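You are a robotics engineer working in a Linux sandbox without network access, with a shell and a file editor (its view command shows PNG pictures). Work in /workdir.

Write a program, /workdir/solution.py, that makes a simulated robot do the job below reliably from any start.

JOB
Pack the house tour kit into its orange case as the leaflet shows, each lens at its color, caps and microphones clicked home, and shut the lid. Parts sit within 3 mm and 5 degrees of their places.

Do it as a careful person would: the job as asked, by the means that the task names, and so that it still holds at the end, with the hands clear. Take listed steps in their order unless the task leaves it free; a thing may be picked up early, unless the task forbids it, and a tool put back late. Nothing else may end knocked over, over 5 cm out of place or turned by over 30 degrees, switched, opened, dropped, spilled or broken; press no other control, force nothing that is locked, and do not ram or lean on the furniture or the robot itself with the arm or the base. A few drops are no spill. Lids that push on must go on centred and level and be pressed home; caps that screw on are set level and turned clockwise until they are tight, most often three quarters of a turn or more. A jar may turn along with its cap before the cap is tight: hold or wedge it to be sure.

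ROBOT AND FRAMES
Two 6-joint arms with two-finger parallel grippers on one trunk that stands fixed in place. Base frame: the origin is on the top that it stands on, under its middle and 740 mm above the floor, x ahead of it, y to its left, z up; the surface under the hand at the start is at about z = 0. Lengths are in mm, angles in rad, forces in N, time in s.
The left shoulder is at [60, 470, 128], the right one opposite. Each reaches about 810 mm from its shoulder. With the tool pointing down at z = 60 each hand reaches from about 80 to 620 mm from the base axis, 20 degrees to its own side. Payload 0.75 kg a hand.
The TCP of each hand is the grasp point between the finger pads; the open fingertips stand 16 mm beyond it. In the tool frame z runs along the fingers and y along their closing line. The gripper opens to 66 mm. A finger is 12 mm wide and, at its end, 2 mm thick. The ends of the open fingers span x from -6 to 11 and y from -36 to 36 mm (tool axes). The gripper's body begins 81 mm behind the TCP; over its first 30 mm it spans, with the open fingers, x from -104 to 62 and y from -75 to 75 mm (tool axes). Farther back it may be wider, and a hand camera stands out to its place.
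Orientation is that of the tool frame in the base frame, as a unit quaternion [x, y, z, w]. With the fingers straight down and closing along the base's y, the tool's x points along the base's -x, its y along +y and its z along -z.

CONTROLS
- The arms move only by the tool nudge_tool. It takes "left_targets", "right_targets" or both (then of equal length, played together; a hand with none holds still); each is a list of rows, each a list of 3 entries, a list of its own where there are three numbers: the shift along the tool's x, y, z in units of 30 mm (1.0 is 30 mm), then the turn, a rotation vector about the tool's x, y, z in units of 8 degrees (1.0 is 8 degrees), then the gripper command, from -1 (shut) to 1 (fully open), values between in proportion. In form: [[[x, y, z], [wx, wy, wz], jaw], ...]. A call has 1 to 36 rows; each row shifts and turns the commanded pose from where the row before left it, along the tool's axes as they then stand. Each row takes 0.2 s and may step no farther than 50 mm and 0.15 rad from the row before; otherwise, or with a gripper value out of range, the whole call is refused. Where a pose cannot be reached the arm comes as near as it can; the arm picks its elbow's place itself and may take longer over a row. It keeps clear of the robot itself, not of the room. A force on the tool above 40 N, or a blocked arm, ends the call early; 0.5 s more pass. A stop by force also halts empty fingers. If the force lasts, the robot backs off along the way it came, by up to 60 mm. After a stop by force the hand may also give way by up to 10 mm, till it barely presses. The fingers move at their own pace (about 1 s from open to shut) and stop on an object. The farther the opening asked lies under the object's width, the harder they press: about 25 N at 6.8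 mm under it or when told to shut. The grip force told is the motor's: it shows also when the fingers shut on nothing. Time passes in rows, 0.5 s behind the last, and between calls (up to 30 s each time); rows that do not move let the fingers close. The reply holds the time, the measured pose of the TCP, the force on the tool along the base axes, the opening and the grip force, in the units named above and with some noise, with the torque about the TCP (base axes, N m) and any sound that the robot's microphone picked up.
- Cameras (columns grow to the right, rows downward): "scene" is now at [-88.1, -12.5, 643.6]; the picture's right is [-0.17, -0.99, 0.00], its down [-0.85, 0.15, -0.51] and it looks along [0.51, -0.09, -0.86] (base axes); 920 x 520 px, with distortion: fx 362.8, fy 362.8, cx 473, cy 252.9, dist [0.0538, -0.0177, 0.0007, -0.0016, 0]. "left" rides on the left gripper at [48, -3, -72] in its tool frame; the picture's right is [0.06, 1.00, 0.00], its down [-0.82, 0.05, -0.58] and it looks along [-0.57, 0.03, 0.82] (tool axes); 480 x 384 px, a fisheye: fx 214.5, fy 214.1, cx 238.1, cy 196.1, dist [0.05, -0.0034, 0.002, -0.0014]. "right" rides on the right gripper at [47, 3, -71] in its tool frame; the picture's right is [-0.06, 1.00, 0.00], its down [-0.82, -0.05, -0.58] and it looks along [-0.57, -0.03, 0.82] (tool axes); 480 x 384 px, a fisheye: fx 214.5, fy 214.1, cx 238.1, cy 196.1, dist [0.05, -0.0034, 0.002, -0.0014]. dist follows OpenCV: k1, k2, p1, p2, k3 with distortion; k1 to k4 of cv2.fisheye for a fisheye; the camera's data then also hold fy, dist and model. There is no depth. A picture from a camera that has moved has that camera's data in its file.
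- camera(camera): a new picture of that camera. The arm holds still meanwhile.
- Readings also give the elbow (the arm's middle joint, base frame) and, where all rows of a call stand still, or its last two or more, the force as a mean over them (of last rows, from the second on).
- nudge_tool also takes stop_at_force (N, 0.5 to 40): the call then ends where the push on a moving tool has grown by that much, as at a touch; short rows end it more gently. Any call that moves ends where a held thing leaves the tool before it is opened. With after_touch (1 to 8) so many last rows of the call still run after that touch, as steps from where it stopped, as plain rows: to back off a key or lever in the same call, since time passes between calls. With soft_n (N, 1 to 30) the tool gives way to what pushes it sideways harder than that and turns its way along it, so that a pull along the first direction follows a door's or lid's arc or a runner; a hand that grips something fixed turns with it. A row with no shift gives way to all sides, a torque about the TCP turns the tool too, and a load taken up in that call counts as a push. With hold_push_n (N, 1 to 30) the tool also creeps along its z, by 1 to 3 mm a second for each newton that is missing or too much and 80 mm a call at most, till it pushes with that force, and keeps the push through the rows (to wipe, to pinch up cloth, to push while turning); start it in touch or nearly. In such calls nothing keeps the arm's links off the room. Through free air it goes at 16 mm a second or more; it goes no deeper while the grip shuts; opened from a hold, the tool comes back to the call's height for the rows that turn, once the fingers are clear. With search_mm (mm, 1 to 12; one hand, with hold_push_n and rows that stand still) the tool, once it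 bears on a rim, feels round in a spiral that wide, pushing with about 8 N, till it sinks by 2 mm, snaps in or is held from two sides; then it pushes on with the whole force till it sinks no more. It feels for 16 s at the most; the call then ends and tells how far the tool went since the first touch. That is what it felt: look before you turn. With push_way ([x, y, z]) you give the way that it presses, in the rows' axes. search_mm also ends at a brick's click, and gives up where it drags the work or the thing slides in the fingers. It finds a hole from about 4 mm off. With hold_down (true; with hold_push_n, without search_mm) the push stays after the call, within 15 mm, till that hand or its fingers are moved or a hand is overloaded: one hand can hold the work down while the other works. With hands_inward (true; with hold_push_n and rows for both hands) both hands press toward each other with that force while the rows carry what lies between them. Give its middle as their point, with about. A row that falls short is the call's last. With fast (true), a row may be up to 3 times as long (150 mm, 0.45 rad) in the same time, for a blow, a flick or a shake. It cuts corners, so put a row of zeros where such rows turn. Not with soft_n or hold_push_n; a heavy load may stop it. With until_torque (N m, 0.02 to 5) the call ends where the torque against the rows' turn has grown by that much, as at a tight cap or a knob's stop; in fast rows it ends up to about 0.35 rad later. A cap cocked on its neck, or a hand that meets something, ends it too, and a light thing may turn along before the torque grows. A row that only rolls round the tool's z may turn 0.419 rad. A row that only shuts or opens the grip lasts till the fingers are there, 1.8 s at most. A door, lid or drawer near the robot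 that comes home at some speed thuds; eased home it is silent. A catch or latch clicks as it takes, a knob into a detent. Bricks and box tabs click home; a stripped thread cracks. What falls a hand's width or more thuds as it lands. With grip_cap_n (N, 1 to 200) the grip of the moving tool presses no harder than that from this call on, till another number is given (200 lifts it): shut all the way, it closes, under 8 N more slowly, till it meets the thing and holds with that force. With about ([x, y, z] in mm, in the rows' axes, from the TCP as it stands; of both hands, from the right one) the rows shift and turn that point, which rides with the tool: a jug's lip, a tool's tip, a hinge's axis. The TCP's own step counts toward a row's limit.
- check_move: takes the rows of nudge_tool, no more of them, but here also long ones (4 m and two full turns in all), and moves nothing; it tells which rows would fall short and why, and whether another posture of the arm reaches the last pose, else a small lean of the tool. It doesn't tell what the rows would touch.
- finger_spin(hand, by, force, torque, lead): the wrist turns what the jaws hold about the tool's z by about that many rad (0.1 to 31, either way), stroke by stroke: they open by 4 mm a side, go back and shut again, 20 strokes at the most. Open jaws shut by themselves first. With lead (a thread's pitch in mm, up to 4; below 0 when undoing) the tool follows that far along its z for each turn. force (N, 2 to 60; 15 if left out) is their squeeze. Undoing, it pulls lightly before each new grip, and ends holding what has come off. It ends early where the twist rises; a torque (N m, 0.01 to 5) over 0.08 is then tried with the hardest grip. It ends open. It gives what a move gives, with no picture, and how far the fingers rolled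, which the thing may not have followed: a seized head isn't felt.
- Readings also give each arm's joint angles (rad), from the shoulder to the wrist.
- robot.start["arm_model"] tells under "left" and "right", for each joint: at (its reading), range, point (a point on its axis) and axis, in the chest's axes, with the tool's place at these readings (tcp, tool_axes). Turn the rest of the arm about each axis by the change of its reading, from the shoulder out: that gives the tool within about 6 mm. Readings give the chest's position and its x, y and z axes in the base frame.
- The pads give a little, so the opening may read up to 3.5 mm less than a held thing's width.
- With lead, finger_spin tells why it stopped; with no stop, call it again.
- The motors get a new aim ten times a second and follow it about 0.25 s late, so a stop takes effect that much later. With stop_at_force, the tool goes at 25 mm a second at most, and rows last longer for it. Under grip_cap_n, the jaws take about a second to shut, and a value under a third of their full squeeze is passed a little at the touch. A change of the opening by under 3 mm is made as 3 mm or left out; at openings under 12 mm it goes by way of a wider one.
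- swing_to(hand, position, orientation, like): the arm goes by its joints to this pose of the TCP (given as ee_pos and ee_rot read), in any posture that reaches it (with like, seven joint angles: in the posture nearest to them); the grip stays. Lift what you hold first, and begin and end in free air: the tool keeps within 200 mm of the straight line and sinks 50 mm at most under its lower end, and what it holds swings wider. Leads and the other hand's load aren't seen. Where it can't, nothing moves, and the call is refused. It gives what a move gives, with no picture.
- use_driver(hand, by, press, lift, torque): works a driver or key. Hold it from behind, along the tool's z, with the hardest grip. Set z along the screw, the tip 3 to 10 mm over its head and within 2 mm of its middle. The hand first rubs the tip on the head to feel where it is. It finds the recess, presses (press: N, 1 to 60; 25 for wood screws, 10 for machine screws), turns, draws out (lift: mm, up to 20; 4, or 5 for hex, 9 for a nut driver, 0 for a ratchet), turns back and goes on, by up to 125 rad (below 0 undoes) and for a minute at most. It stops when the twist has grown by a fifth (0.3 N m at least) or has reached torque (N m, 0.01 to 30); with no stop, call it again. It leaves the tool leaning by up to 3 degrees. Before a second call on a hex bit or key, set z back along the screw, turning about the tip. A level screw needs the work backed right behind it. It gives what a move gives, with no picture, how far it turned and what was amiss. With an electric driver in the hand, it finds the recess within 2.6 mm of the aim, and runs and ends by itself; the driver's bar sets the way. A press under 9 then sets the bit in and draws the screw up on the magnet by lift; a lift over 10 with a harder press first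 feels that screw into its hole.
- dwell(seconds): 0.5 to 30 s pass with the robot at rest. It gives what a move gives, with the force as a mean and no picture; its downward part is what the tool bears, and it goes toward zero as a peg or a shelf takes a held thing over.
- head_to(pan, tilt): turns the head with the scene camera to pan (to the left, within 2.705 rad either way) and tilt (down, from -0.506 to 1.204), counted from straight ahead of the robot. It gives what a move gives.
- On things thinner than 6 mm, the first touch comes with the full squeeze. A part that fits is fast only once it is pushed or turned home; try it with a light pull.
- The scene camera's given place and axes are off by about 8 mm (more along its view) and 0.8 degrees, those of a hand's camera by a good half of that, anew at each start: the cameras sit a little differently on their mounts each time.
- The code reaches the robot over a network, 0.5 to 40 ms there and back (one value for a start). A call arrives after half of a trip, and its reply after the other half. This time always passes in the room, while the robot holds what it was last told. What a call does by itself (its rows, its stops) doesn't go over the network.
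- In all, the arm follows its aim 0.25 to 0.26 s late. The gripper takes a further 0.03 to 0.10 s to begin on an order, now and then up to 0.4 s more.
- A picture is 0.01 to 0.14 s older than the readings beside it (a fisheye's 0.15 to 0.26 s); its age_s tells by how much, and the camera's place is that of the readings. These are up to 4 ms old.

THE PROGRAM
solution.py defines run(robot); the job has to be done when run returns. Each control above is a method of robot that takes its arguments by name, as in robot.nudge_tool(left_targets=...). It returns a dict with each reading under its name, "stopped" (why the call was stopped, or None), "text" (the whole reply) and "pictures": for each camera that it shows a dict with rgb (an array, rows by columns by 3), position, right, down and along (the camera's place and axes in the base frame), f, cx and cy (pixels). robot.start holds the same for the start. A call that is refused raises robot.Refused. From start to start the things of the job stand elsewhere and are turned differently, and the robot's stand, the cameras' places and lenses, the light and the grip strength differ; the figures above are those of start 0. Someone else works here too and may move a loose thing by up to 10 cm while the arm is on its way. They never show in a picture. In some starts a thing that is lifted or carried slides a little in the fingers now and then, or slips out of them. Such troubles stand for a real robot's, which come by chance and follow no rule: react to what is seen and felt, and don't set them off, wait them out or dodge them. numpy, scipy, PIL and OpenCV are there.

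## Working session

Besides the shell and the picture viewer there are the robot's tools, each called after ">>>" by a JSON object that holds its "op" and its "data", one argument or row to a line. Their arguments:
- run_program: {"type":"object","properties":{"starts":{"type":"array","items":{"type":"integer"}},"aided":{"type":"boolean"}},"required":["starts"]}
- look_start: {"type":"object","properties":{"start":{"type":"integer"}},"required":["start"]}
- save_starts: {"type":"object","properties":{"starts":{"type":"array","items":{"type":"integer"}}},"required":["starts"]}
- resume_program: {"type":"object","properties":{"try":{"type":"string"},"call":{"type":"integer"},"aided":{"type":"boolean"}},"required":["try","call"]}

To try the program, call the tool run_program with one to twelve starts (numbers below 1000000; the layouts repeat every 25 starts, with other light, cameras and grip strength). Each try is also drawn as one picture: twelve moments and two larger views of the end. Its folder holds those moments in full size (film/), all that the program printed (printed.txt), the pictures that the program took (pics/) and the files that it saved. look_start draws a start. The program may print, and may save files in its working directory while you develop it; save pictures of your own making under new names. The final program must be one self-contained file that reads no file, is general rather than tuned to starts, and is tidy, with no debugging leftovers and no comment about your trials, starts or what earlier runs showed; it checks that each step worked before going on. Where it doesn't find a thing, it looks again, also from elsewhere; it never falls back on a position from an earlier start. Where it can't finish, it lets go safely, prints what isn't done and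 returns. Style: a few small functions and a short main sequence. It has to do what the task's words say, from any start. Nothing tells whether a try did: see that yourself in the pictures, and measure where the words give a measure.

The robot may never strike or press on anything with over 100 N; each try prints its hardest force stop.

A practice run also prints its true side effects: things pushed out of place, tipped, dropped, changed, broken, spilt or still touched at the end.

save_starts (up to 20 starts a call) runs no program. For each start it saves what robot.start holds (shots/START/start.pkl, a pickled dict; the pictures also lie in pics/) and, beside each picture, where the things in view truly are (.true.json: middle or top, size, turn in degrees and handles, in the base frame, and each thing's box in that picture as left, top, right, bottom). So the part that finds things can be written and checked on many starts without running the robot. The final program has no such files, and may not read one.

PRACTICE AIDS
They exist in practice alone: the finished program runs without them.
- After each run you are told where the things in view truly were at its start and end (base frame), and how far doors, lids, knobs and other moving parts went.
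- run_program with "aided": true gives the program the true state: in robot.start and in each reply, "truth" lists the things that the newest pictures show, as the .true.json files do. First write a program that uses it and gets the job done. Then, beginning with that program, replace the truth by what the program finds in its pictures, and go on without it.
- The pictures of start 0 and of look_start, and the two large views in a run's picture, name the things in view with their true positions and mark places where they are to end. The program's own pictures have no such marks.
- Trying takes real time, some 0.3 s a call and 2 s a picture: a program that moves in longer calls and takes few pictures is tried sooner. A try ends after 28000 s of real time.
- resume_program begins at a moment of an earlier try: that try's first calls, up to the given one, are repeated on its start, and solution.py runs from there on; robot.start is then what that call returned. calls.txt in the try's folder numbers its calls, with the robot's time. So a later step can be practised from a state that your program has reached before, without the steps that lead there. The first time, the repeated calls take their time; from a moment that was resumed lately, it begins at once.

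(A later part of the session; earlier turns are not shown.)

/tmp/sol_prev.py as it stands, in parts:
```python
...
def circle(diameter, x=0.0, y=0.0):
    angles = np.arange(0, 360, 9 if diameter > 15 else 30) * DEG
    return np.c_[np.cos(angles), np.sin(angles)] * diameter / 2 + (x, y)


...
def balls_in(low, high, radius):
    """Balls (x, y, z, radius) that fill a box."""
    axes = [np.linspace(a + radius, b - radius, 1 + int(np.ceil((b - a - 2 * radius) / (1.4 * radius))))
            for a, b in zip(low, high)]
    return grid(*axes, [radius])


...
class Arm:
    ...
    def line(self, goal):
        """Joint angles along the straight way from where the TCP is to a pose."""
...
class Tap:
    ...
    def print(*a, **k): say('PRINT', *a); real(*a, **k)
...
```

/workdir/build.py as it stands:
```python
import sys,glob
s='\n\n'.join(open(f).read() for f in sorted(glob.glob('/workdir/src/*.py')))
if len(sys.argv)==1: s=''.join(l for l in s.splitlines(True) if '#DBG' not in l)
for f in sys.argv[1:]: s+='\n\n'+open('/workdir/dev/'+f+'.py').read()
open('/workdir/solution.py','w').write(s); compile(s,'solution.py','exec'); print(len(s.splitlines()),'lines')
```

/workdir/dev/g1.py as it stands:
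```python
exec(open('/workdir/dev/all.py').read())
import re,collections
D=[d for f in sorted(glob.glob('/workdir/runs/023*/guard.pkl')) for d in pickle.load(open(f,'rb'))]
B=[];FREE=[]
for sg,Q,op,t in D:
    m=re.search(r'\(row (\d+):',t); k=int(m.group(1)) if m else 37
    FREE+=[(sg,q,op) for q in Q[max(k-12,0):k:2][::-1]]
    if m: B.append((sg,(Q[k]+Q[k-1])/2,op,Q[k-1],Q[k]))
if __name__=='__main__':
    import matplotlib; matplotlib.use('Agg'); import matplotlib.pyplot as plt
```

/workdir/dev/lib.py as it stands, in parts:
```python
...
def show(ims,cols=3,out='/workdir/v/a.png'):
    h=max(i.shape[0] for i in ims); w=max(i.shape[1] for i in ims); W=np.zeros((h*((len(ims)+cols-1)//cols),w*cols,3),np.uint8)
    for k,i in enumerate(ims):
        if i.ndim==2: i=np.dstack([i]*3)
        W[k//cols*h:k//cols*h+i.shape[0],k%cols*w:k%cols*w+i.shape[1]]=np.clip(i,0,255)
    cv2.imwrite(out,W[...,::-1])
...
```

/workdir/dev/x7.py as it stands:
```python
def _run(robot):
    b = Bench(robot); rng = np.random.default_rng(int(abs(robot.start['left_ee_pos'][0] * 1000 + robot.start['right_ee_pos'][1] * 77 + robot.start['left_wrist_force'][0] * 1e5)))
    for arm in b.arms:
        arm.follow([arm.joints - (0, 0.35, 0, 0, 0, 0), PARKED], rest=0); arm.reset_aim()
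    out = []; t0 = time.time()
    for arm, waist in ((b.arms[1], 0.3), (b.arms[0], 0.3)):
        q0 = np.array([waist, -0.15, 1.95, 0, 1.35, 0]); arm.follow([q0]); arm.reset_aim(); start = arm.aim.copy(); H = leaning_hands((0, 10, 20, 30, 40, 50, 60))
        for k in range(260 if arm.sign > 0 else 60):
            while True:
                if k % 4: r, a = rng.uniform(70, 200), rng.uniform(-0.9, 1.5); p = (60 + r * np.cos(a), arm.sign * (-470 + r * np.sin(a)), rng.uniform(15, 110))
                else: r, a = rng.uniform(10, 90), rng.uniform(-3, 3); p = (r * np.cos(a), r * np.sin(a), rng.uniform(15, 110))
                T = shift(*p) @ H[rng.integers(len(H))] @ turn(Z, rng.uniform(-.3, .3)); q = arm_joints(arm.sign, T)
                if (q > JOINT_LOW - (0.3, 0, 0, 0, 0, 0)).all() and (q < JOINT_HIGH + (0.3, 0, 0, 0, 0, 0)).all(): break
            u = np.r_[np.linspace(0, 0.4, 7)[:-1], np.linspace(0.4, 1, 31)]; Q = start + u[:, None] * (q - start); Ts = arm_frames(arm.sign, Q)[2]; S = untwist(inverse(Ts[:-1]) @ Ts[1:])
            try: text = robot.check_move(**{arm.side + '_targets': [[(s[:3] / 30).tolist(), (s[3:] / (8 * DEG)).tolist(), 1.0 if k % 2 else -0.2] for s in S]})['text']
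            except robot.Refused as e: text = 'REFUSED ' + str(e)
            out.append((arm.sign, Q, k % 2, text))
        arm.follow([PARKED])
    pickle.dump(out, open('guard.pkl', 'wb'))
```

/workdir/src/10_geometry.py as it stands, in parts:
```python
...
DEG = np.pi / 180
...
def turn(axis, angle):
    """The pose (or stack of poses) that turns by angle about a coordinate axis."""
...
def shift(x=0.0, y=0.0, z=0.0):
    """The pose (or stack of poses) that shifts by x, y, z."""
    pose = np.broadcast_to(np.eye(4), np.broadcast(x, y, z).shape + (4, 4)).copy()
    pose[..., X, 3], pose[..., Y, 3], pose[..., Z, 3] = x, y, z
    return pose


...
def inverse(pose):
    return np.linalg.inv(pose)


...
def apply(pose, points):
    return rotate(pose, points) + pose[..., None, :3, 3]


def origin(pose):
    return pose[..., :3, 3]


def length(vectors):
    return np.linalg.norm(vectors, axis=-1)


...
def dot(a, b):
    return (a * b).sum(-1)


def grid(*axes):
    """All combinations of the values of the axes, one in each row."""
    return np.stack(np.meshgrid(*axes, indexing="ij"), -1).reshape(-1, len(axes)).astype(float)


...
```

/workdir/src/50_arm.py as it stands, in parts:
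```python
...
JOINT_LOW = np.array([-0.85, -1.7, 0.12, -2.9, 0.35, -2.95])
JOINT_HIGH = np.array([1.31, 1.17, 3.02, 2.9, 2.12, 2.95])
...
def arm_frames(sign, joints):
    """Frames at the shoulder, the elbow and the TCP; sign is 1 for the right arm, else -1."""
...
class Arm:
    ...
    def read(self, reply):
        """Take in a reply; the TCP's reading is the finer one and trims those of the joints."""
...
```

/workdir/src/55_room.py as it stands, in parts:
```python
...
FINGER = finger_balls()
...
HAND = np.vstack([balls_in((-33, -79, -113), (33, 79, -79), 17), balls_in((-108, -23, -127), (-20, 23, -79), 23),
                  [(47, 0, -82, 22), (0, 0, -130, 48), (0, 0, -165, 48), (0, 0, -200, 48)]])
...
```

View /workdir/v/a.png

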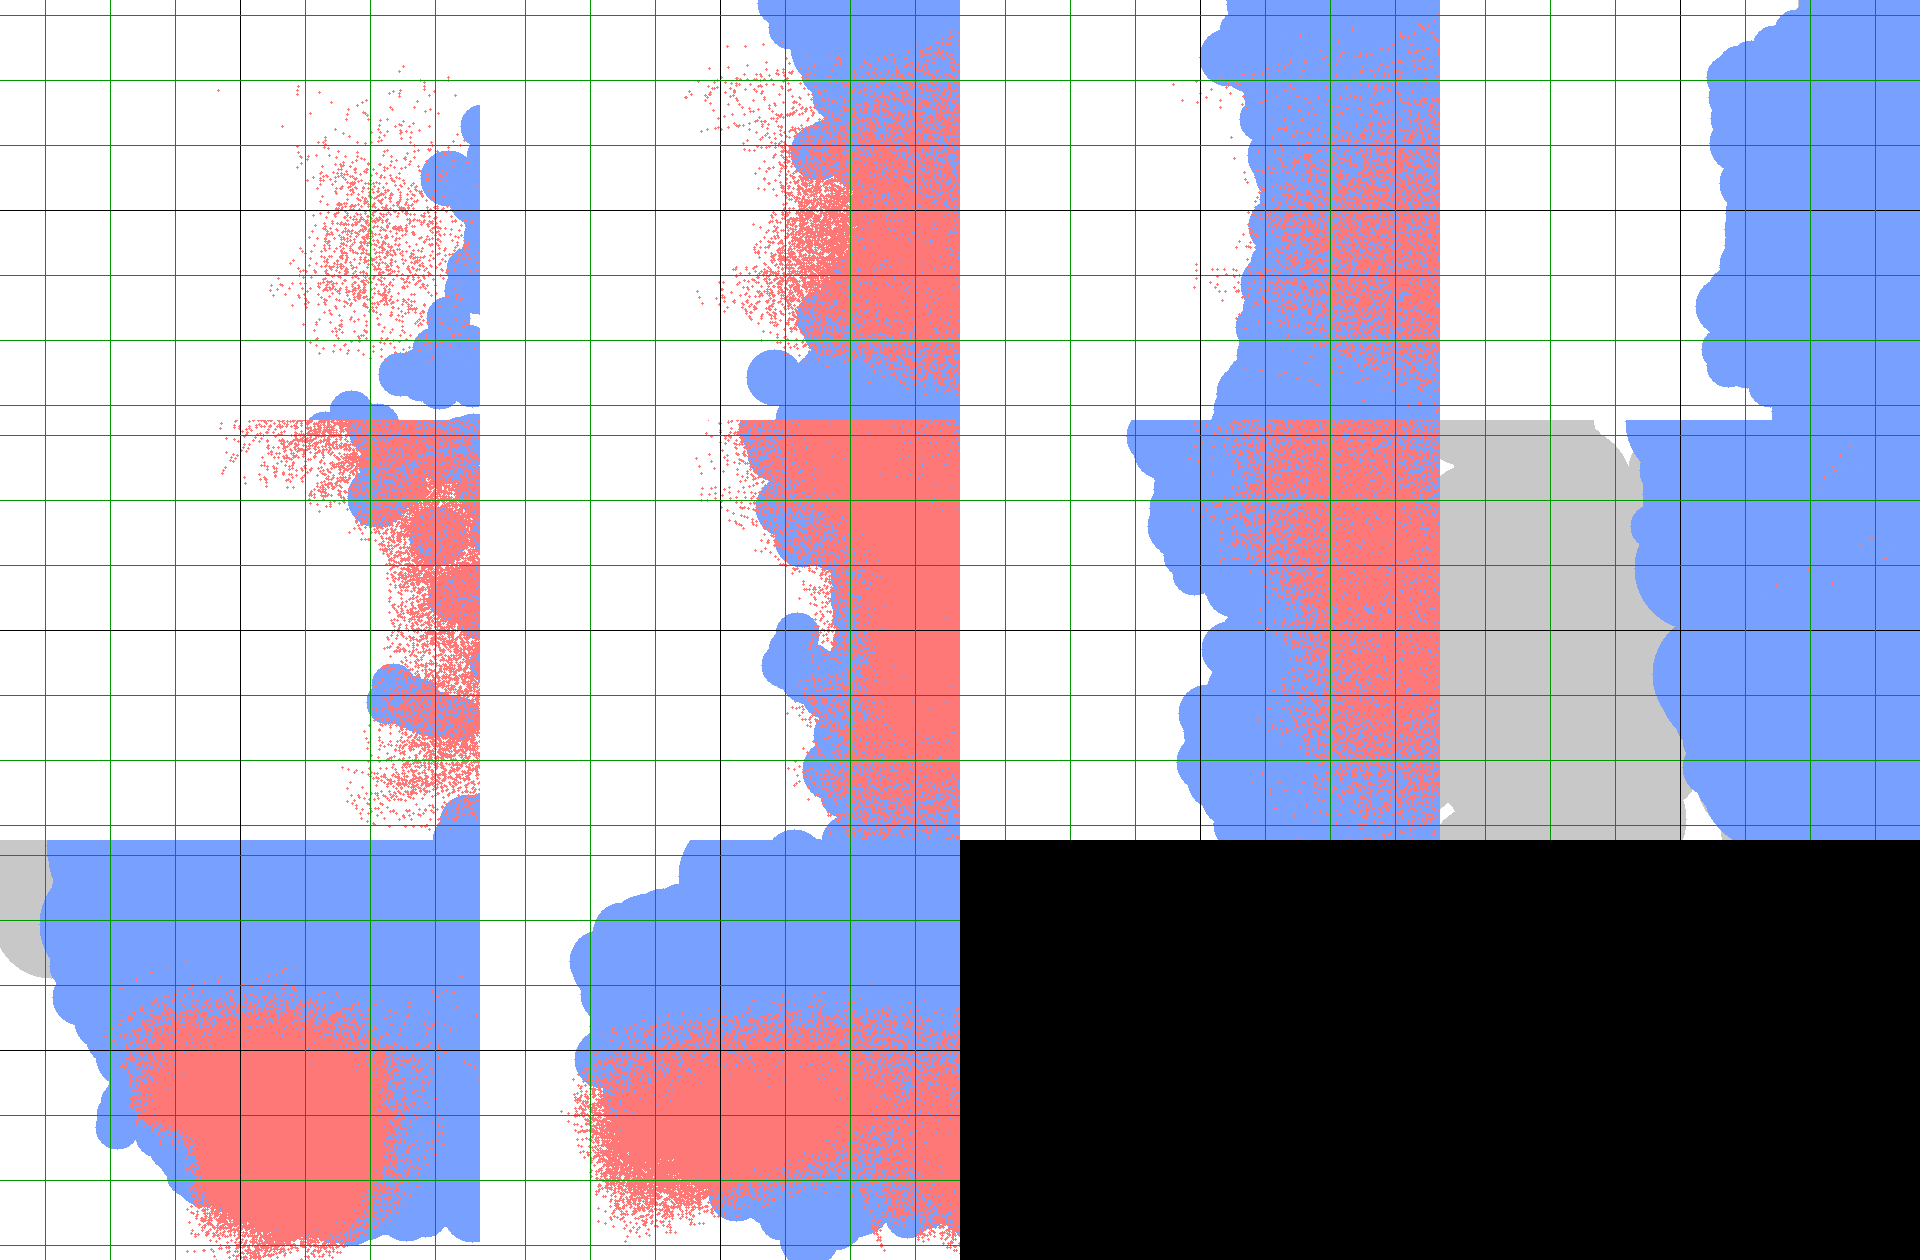

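```bash
cd /workdir && cat > dev/g2.py <<'EOF'
__name__='x'
exec(open('/workdir/dev/g1.py').read())
from scipy.optimize import least_squares
M=np.diag([1,-1,1,1.])
def frames(L):
    F=np.array([arm_frames(l[0],l[1]) for l in L]); sg=np.array([l[0] for l in L])
    F[sg<0]=M@F[sg<0]@M
    return F
FB=frames(B); FF=frames(FREE); OP=np.array([b[2] for b in B]); QB=np.array([b[1] for b in B])
which=sys.argv[1]
def near(F): 
    m=np.hypot(F[:,2,0,3],F[:,2,1,3])<220
    return m if which=='mast' else ~m
mb=near(FB)&(QB[:,0]>-.9); FB=FB[mb]; QB=QB[mb]; OP=OP[mb]; FF=FF[near(FF)]; FF=FF[::1+len(FF)//1500]
def seg(P,a,b):
    d=b-a; t=(dot(P-a,d)/dot(d,d)).clip(0,1); return length(P-a-t[...,None]*d)
def dists(v,F,K):
    S=v[:4*K].reshape(K,4); C=v[4*K:].reshape(-1,7); P=apply(F[:,2],S[:,:3]); out=[]
    for i,c in enumerate(C):
        if which=='foot' and i==0: a,b=apply(F[:,0],c[None,:3]),apply(F[:,0],c[None,3:6])
        else: a,b=c[:3],c[3:6]
        out.append(seg(P,a,b)-c[6]-S[:,3])
    return np.stack(out,1)
rng=np.random.default_rng(int(sys.argv[2])); best=None
for trial in range(3):
    S=np.array([(0,0,0,20),(0,0,-45,30),(0,0,-100,45),(0,0,-150,45),(0,0,-200,45),(0,45,-95,30),(0,-45,-95,30),(-70,0,-100,30),(45,0,-85,25)],float)+rng.normal(0,4,(9,4)); K=9
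    C=np.array([(0,0,0,0,0,300,45),(60,-470,0,60,-470,130,80),(0,-470,10,100,-470,10,70)] if which=='foot' else [(0,0,0,0,0,60,50),(0,0,60,-120,0,500,35)],float); C+=rng.normal(0,4,C.shape)
    v0=np.r_[S.ravel(),C.ravel()]; v=v0
    for soft in (6,2,.5):
        sm=lambda d:-soft*np.log(np.exp(-(d-d.min((1,2),keepdims=True))/soft).sum((1,2)))+d.min((1,2))
        r=least_squares(lambda v:np.r_[sm(dists(v,FB,K)),np.minimum(sm(dists(v,FF,K)),0),(v-v0)/40],v,loss='soft_l1',f_scale=2,max_nfev=25); v=r.x
    d=dists(v,FB,K); e=d.min((1,2)); print(round(r.cost),np.percentile(e,(1,5,25,50,75,95,99)),flush=True)
    if best is None or r.cost<best[0]: best=(r.cost,v,d)
_,v,d=best; np.set_printoptions(precision=0); print(v[:4*K].reshape(K,4)); print(v[4*K:].reshape(-1,7))
print(np.bincount(d.reshape(len(d),-1).argmin(1),minlength=d[0].size).reshape(d[0].shape))
e=d.min((1,2)); np.set_printoptions(precision=2); print(np.c_[QB,e][e>10][:12], e[OP==1].mean(), e[OP==0].mean())
EOF
(OMP_NUM_THREADS=1 timeout 550 python3 dev/g2.py mast 0 > /tmp/m.txt &  OMP_NUM_THREADS=1 timeout 550 python3 dev/g2.py foot 0 > /tmp/f.txt; wait); cat /tmp/m.txt /tmp/f.txt
```

```text
2257 [-13.52  -6.98  -2.55   0.03   2.95   7.88  12.1 ]
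1759 [-10.38  -5.94  -2.21  -0.05   2.77   6.09   8.58]
2081 [-12.08  -8.48  -2.64  -0.37   2.44   6.57  10.64]
[[   2.   42.   18.  -25.]
 [   2.    3.  -54.   21.]
 [   3.  -29.    7.  -13.]
 [   7.   -2. -149.   44.]
 [   6.    5. -197.   36.]
 [  18.   11. -190.  126.]
 [  70.  -78. -176.   44.]
 [  -2.    2. -198.  144.]
 [   2.   -2. -208.  147.]]
[[   9.   -2.   24.  -27.   11.   91.   70.]
 [-364.  -86.  244. -298.  199.  278.  353.]]
[[ 71   0  91   0   0   0   0   4   0]
 [  0   0   0   0   0  58  16 144  75]]
[[ 1.3   0.18  2.03  1.02  0.95  0.79 11.07]] nan 0.03714600861563964
10266 [-19.91 -14.44  -4.67   0.47   5.16  16.09  47.26]
10585 [-19.71 -13.73  -4.82   0.27   5.32  16.92  49.04]
8042 [-16.38  -9.55  -3.32   0.2    3.69  13.19  55.52]
[[   5.  -34.   -2.   28.]
 [  -2.   38.  -52.   46.]
 [  12.  -47.  -53.   37.]
 [  -6.    1. -152.   41.]
 [  -4.    1. -199.   50.]
 [   3.   35.    0.   27.]
 [ -26.  -53.  -29.   17.]
 [ -85.   -5. -109.   35.]
 [  74.   -0.  -79.    4.]]
[[ -27.    3.   62.   -2.   -0.  294.   75.]
 [  60. -475.  -10.  129. -502.   65.   28.]
 [   7. -470.   10.   93. -441.   38.   63.]]
[[  0   2   6   0   0   0   1   6   0]
 [136  31  19   0   0  91  12   4   3]
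 [216  33  23   0   0 228  19  12  10]]
[[ 1.34 -0.39  2.41 -0.02  1.28 -1.87 39.41]
 [ 1.35 -0.15  2.41 -0.08  1.37  2.17 14.89]
 [ 0.75 -0.41  2.47  0.14  1.47 -0.15 10.35]
 [ 1.35 -0.17  2.37 -0.08  1.43  2.71 36.69]
 [ 0.03 -0.29  2.45  0.18  1.43  0.49 10.45]
 [ 0.54 -0.35  2.47 -0.13  1.36  1.26 10.74]
 [ 1.36 -0.2   2.29 -0.07  1.54 -2.25 46.22]
 [-0.73 -0.36  2.46 -0.08  1.37  1.19 17.67]
 [ 1.36 -0.54  2.59 -0.32  0.97  1.67 36.03]
 [ 1.36 -0.47  2.44 -0.31  1.21 -0.76 53.21]
 [-0.64 -0.03  2.34  0.08  1.63 -0.13 11.63]
 [ 1.36 -0.17  2.41 -0.05  1.68  1.46 13.19]] 1.6505813410070773 1.3131217400647623/workdir/dev/g2.py:36: RuntimeWarning: Mean of empty slice.
  e=d.min((1,2)); np.set_printoptions(precision=2); print(np.c_[QB,e][e>10][:12], e[OP==1].mean(), e[OP==0].mean())
numpy/_core/_methods.py:144: RuntimeWarning: invalid value encountered in scalar divide
  ret = ret.dtype.type(ret / rcount)
```

```bash
cd /workdir && python3 - <<'EOF'
s=open('dev/x7.py').read()
s=s.replace("range(260 if arm.sign > 0 else 60)","range(900 if arm.sign > 0 else 300)")
s=s.replace("if k % 4: r, a = rng.uniform(70, 200), rng.uniform(-0.9, 1.5); p = (60 + r * np.cos(a), arm.sign * (-470 + r * np.sin(a)), rng.uniform(15, 110))","if k % 5: r, a = rng.uniform(110, 330), rng.uniform(-0.9, 2.0); p = (60 + r * np.cos(a), arm.sign * (-470 + r * np.sin(a)), rng.uniform(15, 60) if k % 3 else rng.uniform(15, 250))")
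s=s.replace("r, a = rng.uniform(10, 90), rng.uniform(-3, 3); p = (r * np.cos(a), r * np.sin(a), rng.uniform(15, 110))","r, a = rng.uniform(40, 120), rng.uniform(-3, 3); p = (r * np.cos(a), r * np.sin(a), rng.uniform(15, 60) if k % 3 else rng.uniform(15, 250))")
s=s.replace("if (q > JOINT_LOW - (0.3, 0, 0, 0, 0, 0)).all() and (q < JOINT_HIGH + (0.3, 0, 0, 0, 0, 0)).all(): break","if (q > JOINT_LOW).all() and (q < JOINT_HIGH + (0.25 * (k % 7 == 0), 0, 0, 0, 0, 0)).all() and (k % 5 == 0 or q[2] > 2.45 or r < 170): break")
open('dev/x7.py','w').write(s)
EOF
python3 build.py hooks x7
```

```text
1848 lines
```

>>> {"op": "run_program", "data": {
  "starts": [7,3],
  "aided": true
}}

```text
start 7: the program ran to its end; ended at 39 s after 1210 calls; force stops 0; side effects: none; picture: runs/024_start7/film.png
truly, at the start (base frame, mm): orange kit case middle [345.0, 24.0, 18.0], turned -89.0 degrees; blue lens middle [76.0, 257.0, 17.0], turned 142.0 degrees; green lens middle [158.0, 310.0, 15.0], turned -98.0 degrees; red lens middle [115.0, 121.0, 21.0], turned 171.0 degrees; microphone charger middle [338.0, -425.0, 13.0], turned -55.0 degrees; camera battery middle [487.0, -295.0, 20.0], turned -2.0 degrees; camera battery middle [212.0, -108.0, 20.0], turned -155.0 degrees; video light middle [249.0, -210.0, 21.0], turned -178.0 degrees; tour camera middle [325.0, -258.0, 21.0], turned -6.0 degrees; folded tripod middle [399.0, 384.0, 14.0], turned 85.0 degrees; lens cap middle [265.0, 220.0, 6.0], turned 173.0 degrees; lens cap middle [341.0, 288.0, 6.0], turned -72.0 degrees; lens cap middle [255.0, 389.0, 6.0], turned 15.0 degrees; clip microphone middle [132.0, -299.0, 7.0], turned -93.0 degrees; clip microphone middle [219.0, -400.0,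 7.0], turned 100.0 degrees; kit case lid middle [484.0, 26.0, 122.0], turned to 105.0 degrees (shut 0.0, open 105.0)
truly, at the end (base frame, mm): orange kit case middle [345.0, 24.0, 18.0], turned -89.0 degrees; blue lens middle [76.0, 257.0, 17.0], turned 142.0 degrees; green lens middle [158.0, 310.0, 15.0], turned -98.0 degrees; red lens middle [115.0, 121.0, 21.0], turned 171.0 degrees; microphone charger middle [338.0, -425.0, 13.0], turned -55.0 degrees; camera battery middle [487.0, -295.0, 20.0], turned -2.0 degrees; camera battery middle [212.0, -108.0, 20.0], turned -155.0 degrees; video light middle [249.0, -210.0, 21.0], turned -178.0 degrees; tour camera middle [325.0, -258.0, 21.0], turned -6.0 degrees; folded tripod middle [399.0, 384.0, 14.0], turned 85.0 degrees; lens cap middle [265.0, 220.0, 6.0], turned 173.0 degrees; lens cap middle [341.0, 288.0, 6.0], turned -72.0 degrees; lens cap middle [255.0, 389.0, 6.0], turned 15.0 degrees; clip microphone middle [132.0, -299.0, 7.0], turned -93.0 degrees; clip microphone middle [219.0, -400.0, 7.0], turned 100.0 degrees; leaflet middle [604.0, 307.0, 133.0], turned -90.0 degrees
truly, parts that move: kit case lid turns from 0 (shut) to 105 (open) degrees: 105 at the start, 105 to 105 on the way, 105 at the end
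1210 calls 39 s 365 real 3 cpu

start 3: the program ran to its end; ended at 34 s after 1210 calls; force stops 0; side effects: none; picture: runs/024_start3/film.png
truly, at the start (base frame, mm): orange kit case middle [393.0, 11.0, 18.0], turned -10.0 degrees; blue lens middle [237.0, 244.0, 17.0], turned -138.0 degrees; green lens middle [385.0, 347.0, 15.0], turned 39.0 degrees; red lens middle [163.0, 105.0, 21.0], turned -164.0 degrees; microphone charger middle [358.0, -254.0, 13.0], turned 87.0 degrees; camera battery middle [100.0, -151.0, 20.0], turned 134.0 degrees; camera battery middle [194.0, -135.0, 20.0], turned -136.0 degrees; video light middle [552.0, -162.0, 21.0], turned 142.0 degrees; tour camera middle [400.0, -398.0, 21.0], turned 28.0 degrees; folded tripod middle [424.0, 220.0, 14.0], turned -59.0 degrees; lens cap middle [282.0, 172.0, 6.0], turned -90.0 degrees; lens cap middle [343.0, 218.0, 6.0], turned -101.0 degrees; lens cap middle [207.0, 357.0, 6.0], turned 11.0 degrees; clip microphone middle [184.0, -203.0, 7.0], turned -10.0 degrees; clip microphone middle [132.0, -230.0, 7.0], turned -31.0 degrees; kit case lid middle [417.0, 148.0, 122.0], turned to 105.0 degrees (shut 0.0, open 105.0)
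truly, at the end (base frame, mm): orange kit case middle [393.0, 11.0, 18.0], turned -10.0 degrees; blue lens middle [237.0, 244.0, 17.0], turned -138.0 degrees; green lens middle [385.0, 347.0, 15.0], turned 39.0 degrees; red lens middle [163.0, 105.0, 21.0], turned -164.0 degrees; microphone charger middle [358.0, -254.0, 13.0], turned 87.0 degrees; camera battery middle [100.0, -151.0, 20.0], turned 134.0 degrees; camera battery middle [194.0, -135.0, 20.0], turned -136.0 degrees; video light middle [552.0, -162.0, 21.0], turned 142.0 degrees; tour camera middle [400.0, -398.0, 21.0], turned 28.0 degrees; folded tripod middle [424.0, 220.0, 14.0], turned -59.0 degrees; lens cap middle [282.0, 172.0, 6.0], turned -90.0 degrees; lens cap middle [343.0, 218.0, 6.0], turned -101.0 degrees; lens cap middle [207.0, 357.0, 6.0], turned 11.0 degrees; clip microphone middle [184.0, -203.0, 7.0], turned -10.0 degrees; clip microphone middle [132.0, -230.0, 7.0], turned -31.0 degrees; leaflet middle [603.0, 368.0, 133.0], turned -92.0 degrees
truly, parts that move: kit case lid turns from 0 (shut) to 105 (open) degrees: 105 at the start, 105 to 105 on the way, 105 at the end
1210 calls 34 s 350 real 3 cpu
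```

```bash
cd /workdir && sed -i 's#runs/023\*#runs/02[34]*#' dev/g1.py && cat > /tmp/t.py <<'EOF'
__name__='x'
exec(open('/workdir/dev/g1.py').read())
print(len(B),len(FREE))
M=np.diag([1,-1,1,1.])
def frames(L):
    F=np.array([arm_frames(l[0],l[1]) for l in L]); sg=np.array([l[0] for l in L]); F[sg<0]=M@F[sg<0]@M; return F
FF=frames(FREE); QF=np.array([f[1] for f in FREE]); QB=np.array([b[1] for b in B])
print('waist boundary',QB[QB[:,0]>1.3][::12].round(2)); print('free beyond',len(QF[QF[:,0]>1.38]),QF[QF[:,0]>1.38][::8].round(2)[:12])
pts={'tip':[(3.5,33,15),(3.5,-33,15)],'rail':[(0,62,-96),(0,-62,-96)],'stalk':[(-85,0,-103)],'wrist':[(0,0,-165)]}
ims=[]
def canvas():
    im=np.full((400,480,3),255,np.uint8)
    for g in range(0,400,50): cv2.line(im,(int(g*1.4),0),(int(g*1.4),400),(0,150,0),1); cv2.line(im,(0,int(399-g*1.2)),(480,int(399-g*1.2)),(0,150,0),1)
    return im
for cx,cy,octa in ((60,-470,1),(0,0,0)):
  for k,p in pts.items():
    P=apply(FF[:,2],np.array(p,float)).reshape(-1,3); x,y=abs(P[:,0]-cx),abs(P[:,1]-cy); r=np.maximum(np.maximum(x,y),(x+y)/2**.5) if octa else np.hypot(x,y); im=canvas()
    for a,b in zip(r,P[:,2]): cv2.circle(im,(int(a*1.4),int(399-b*1.2)),1,(255,0,0),-1)
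    cv2.putText(im,k,(5,20),0,.7,(0,0,0),2); ims.append(im)
show(ims,4)
EOF
python3 /tmp/t.py
```

```text
2141 25920
waist boundary [[ 1.34  0.46  1.44  0.25  1.4   1.26]
 [ 1.35  0.34  1.48  0.14  1.33 -0.3 ]
 [ 1.34  0.45  1.4   0.37  1.57 -1.19]
 [ 1.35 -0.17  2.37 -0.08  1.43  2.71]
 [ 1.35  0.3   1.81  0.27  0.8  -2.6 ]
 [ 1.33  0.64  1.2   0.24  1.46 -0.67]
 [ 1.34  0.3   1.69  0.5   1.01  0.66]
 [ 1.35  0.4   1.41  0.13  1.4   0.28]
 [ 1.33  0.51  1.37  0.37  1.52  0.71]
 [ 1.34  0.22  1.69  0.25  1.4   2.24]
 [ 1.35  0.36  1.7   0.81  1.32 -0.87]
 [ 1.34  1.04  0.73  0.78  1.94 -1.69]
 [ 1.34  0.27  1.86  0.78  0.92 -2.14]
 [ 1.34  0.43  1.45  0.14  1.19 -0.98]
 [ 1.33  0.47  1.39 -0.01  1.15 -2.01]
 [ 1.35  0.06  2.27 -0.1   1.62 -0.03]
 [ 1.36 -0.48  2.58 -0.34  1.19 -0.59]
 [ 1.35  0.15  2.03  0.52  0.64 -1.48]
 [ 1.33  0.26  1.87 -0.24  0.8  -2.23]
 [ 1.33  0.54  1.21  0.14  1.4   1.01]
 [ 1.35 -0.48  2.53 -0.48  1.32 -1.47]
 [ 1.34  0.5   1.34  0.3   1.19  2.06]
 [ 1.34 -0.27  2.42 -0.06  1.61 -1.8 ]
 [ 1.34  0.11  2.05  0.82  0.61 -0.98]
 [ 1.34  0.25  2.09  1.12  0.52  0.33]
 [ 1.34  0.13  2.11  0.9   0.55 -0.06]
 [ 1.36  0.27  1.67  0.28  1.07 -0.1 ]
 [ 1.34  0.62  1.09  0.31  1.89  0.89]
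 [ 1.32  0.39  1.73  0.53  1.17  0.68]
 [ 1.34  0.28  1.84  0.49  1.08  0.89]
 [ 1.34  0.12  1.99  0.78  0.94  1.03]
 [ 1.35 -0.27  2.51 -0.25  1.17  0.88]
 [ 1.35 -0.1   2.21  0.64  0.62  0.11]
 [ 1.36  0.5   1.44  0.25  1.37  1.3 ]
 [ 1.35  0.48  1.56  0.14  1.2   2.62]
 [ 1.35  0.11  2.19  1.65  0.64  2.3 ]
 [ 1.33  0.18  1.95  0.17  0.96 -1.08]
 [ 1.35  0.68  1.32  0.24  1.74  0.22]
 [ 1.34  0.42  1.42  0.92  1.5  -2.03]
 [ 1.35 -0.32  2.   -0.02  1.91 -0.85]
 [ 1.35  0.19  1.91  0.16  0.98  1.31]
 [ 1.34  0.02  1.85  0.65  1.1   0.11]
 [ 1.35  0.8   1.16  0.39  2.03  0.18]]
free beyond 14 [[ 1.54 -0.51  2.63 -0.59  1.43 -0.13]
 [ 1.47 -0.23  2.61 -0.72  1.33  1.15]]
```

View /workdir/v/a.png

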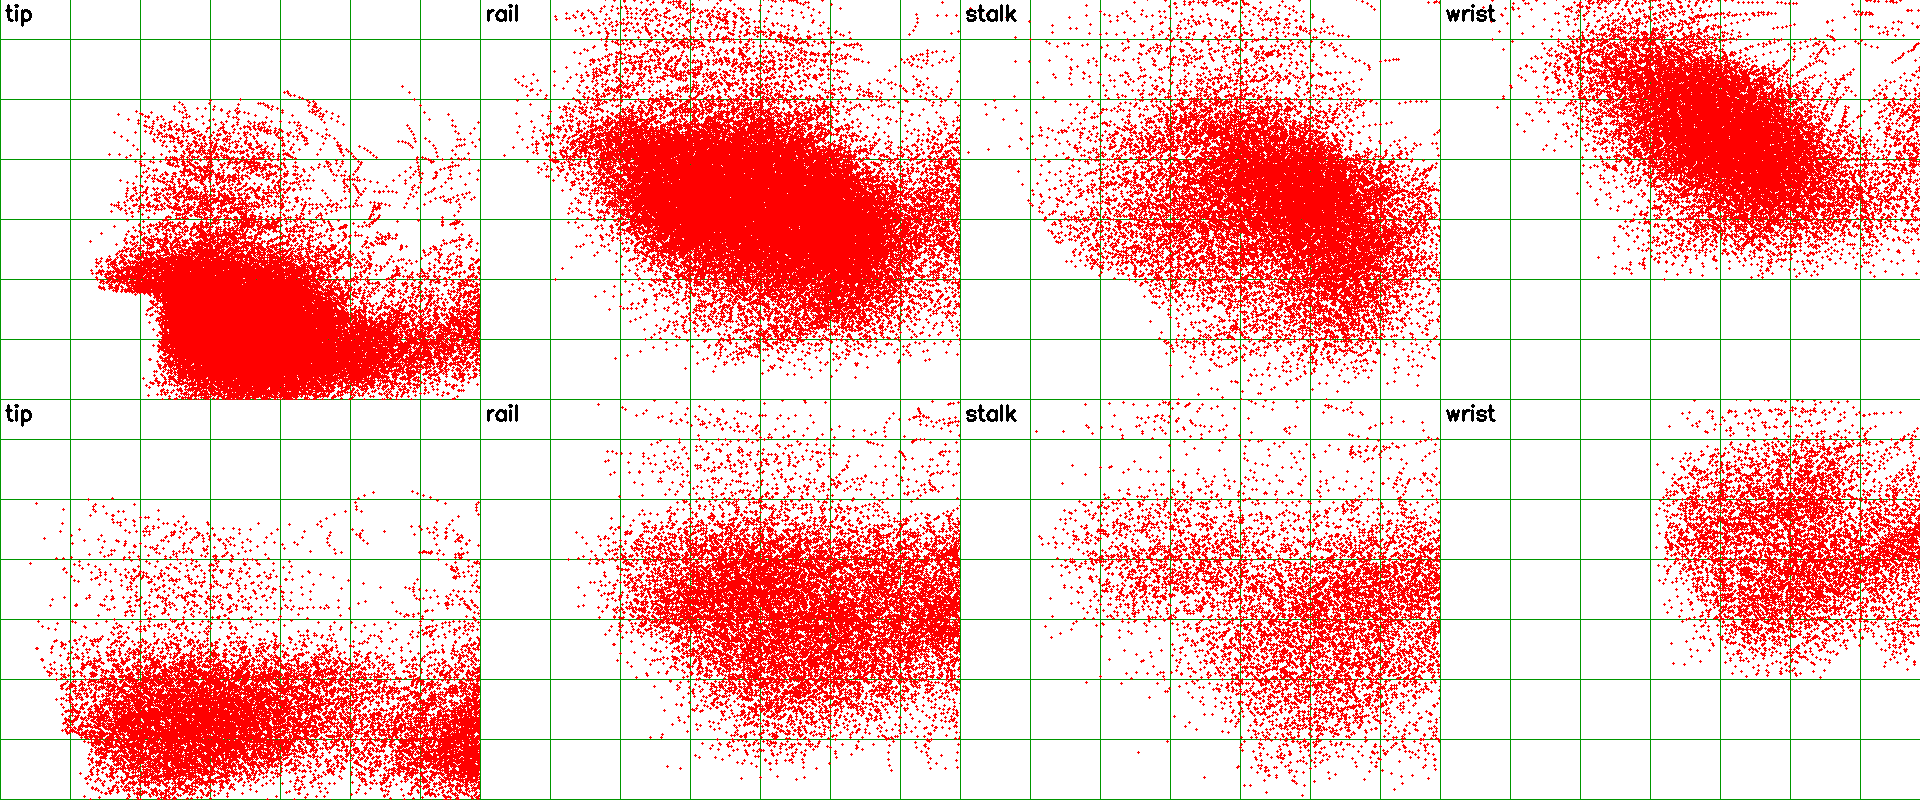

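```bash
cd /workdir && cat > dev/g3.py <<'EOF'
__name__='x'
exec(open('/workdir/dev/g1.py').read())
from scipy.optimize import least_squares
M=np.diag([1,-1,1,1.])
def frames(L):
    F=np.array([arm_frames(l[0],l[1]) for l in L]); sg=np.array([l[0] for l in L]); F[sg<0]=M@F[sg<0]@M; return F
B=[b for b in B if -.85<b[1][0]<1.31]; FREE=[f for f in FREE if -.85<f[1][0]<1.31][::9]
FB=frames(B); FF=frames(FREE); QB=np.array([b[1] for b in B])
Fi=FINGER[[0,2,9,11,15,16,17,18,19,20,21,22,23]]+(0,33,0,0); Fi=np.vstack([Fi,Fi*(1,-1,1,1)])
n1=len(balls_in((-33, -79, -113), (33, 79, -79), 17))
rail=grid((-16,16),(-62,0,62),[-96],[17]); stalk=HAND[n1:-4]
BALLS=np.vstack([Fi,rail,stalk,HAND[-4:]]); GR=np.r_[np.where(Fi[:,2]>-20,0,1),[2]*len(rail),[3]*len(stalk),4,5,5,5]; names='tip finger rail stalk cam wrist'.split()
def prep(F):
    P=apply(F[:,2],BALLS[:,:3]); U=apply(inverse(F[:,0])@F[:,2],BALLS[:,:3]); Pm=apply(inverse(shift(z=60)@turn(Y,-17*DEG)),P.reshape(-1,3)).reshape(P.shape)
    return P,U,Pm
PB,PF=prep(FB),prep(FF)
def cyl(x,y,z,r,h):
    a,b=np.hypot(x,y)-r,z-h; return np.hypot(np.maximum(a,0),np.maximum(b,0))+np.minimum(np.maximum(a,b),0)
def box(U,lo,hi):
    d=np.maximum(lo-U,U-hi); return length(np.maximum(d,0))+np.minimum(d.max(-1),0)
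def dists(v,PP):
    P,U,Pm=PP; x,y,z=P[...,0],P[...,1],P[...,2]; m=np.r_[0,v[:5]][GR]+BALLS[:,3]
    return np.stack([cyl(x-60-v[5],y+470,z,v[6],v[7]),cyl(x-60,y+470,z,v[8],v[9]),box(U,np.array([-40,-v[10],-20]),np.array([v[11],v[10],330])),cyl(x,y,z,v[12],v[13]),cyl(Pm[...,0]-v[15],Pm[...,1],Pm[...,2],v[14],900)],1)-m
v0=np.array([0,0,0,-30,0, 0,112,88,50,150,50,40,45,90,20,0.]); v=v0
for _ in range(2):
    r=least_squares(lambda v:np.r_[dists(v,PB).min((1,2)),np.minimum(dists(v,PF).min((1,2)),0),(v-v0)/20],v,loss='soft_l1',f_scale=2,max_nfev=25); v=r.x
np.set_printoptions(precision=0); print(v); d=dists(v,PB); e=d.min((1,2)); k=d.reshape(len(d),-1).argmin(1); ob,g=k//len(BALLS),GR[k%len(BALLS)]
for o in range(5):
    for gg in range(6):
        m=(ob==o)&(g==gg)
        if m.sum()>3: print(o,names[gg],m.sum(),np.percentile(e[m],(0,5,25,50,75,95,100)))
np.set_printoptions(precision=2); print(np.c_[QB,e,ob,g,origin(FB[:,2]).round()][e>15][::6][:25])
EOF
timeout 570 python3 dev/g3.py
```

```text
[ -1. -11.  -1. -10. -16.   4. 109.  83.  66. 102.  48.  31.  53.  49.  36.  -2.]
0 tip 854 [-16.  -8.  -3.   0.   2.   4.  10.]
0 finger 351 [-12.  -7.  -3.   0.   3.   7.  12.]
0 rail 20 [-9. -5. -2.  1.  6. 11. 13.]
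0 stalk 66 [-14.  -8.  -4.  -0.   7.  12.  15.]
0 cam 35 [-6. -5. -2. -0.  2.  5.  8.]
1 tip 42 [-5. -4. -1. -0.  1.  3.  5.]
1 stalk 23 [-7. -4. -3.  0.  3. 12. 12.]
2 tip 6 [-7. -6. -3.  0.  2.  4.  4.]
2 finger 14 [-12. -11.  -5.  -2.   1.   3.   3.]
2 stalk 31 [-12. -10.  -3.   1.   3.   8.   9.]
3 tip 115 [-9. -6. -2.  0.  2.  4.  9.]
4 tip 65 [-11.  -8.  -3.  -1.   3.   6.   9.]
[]
```

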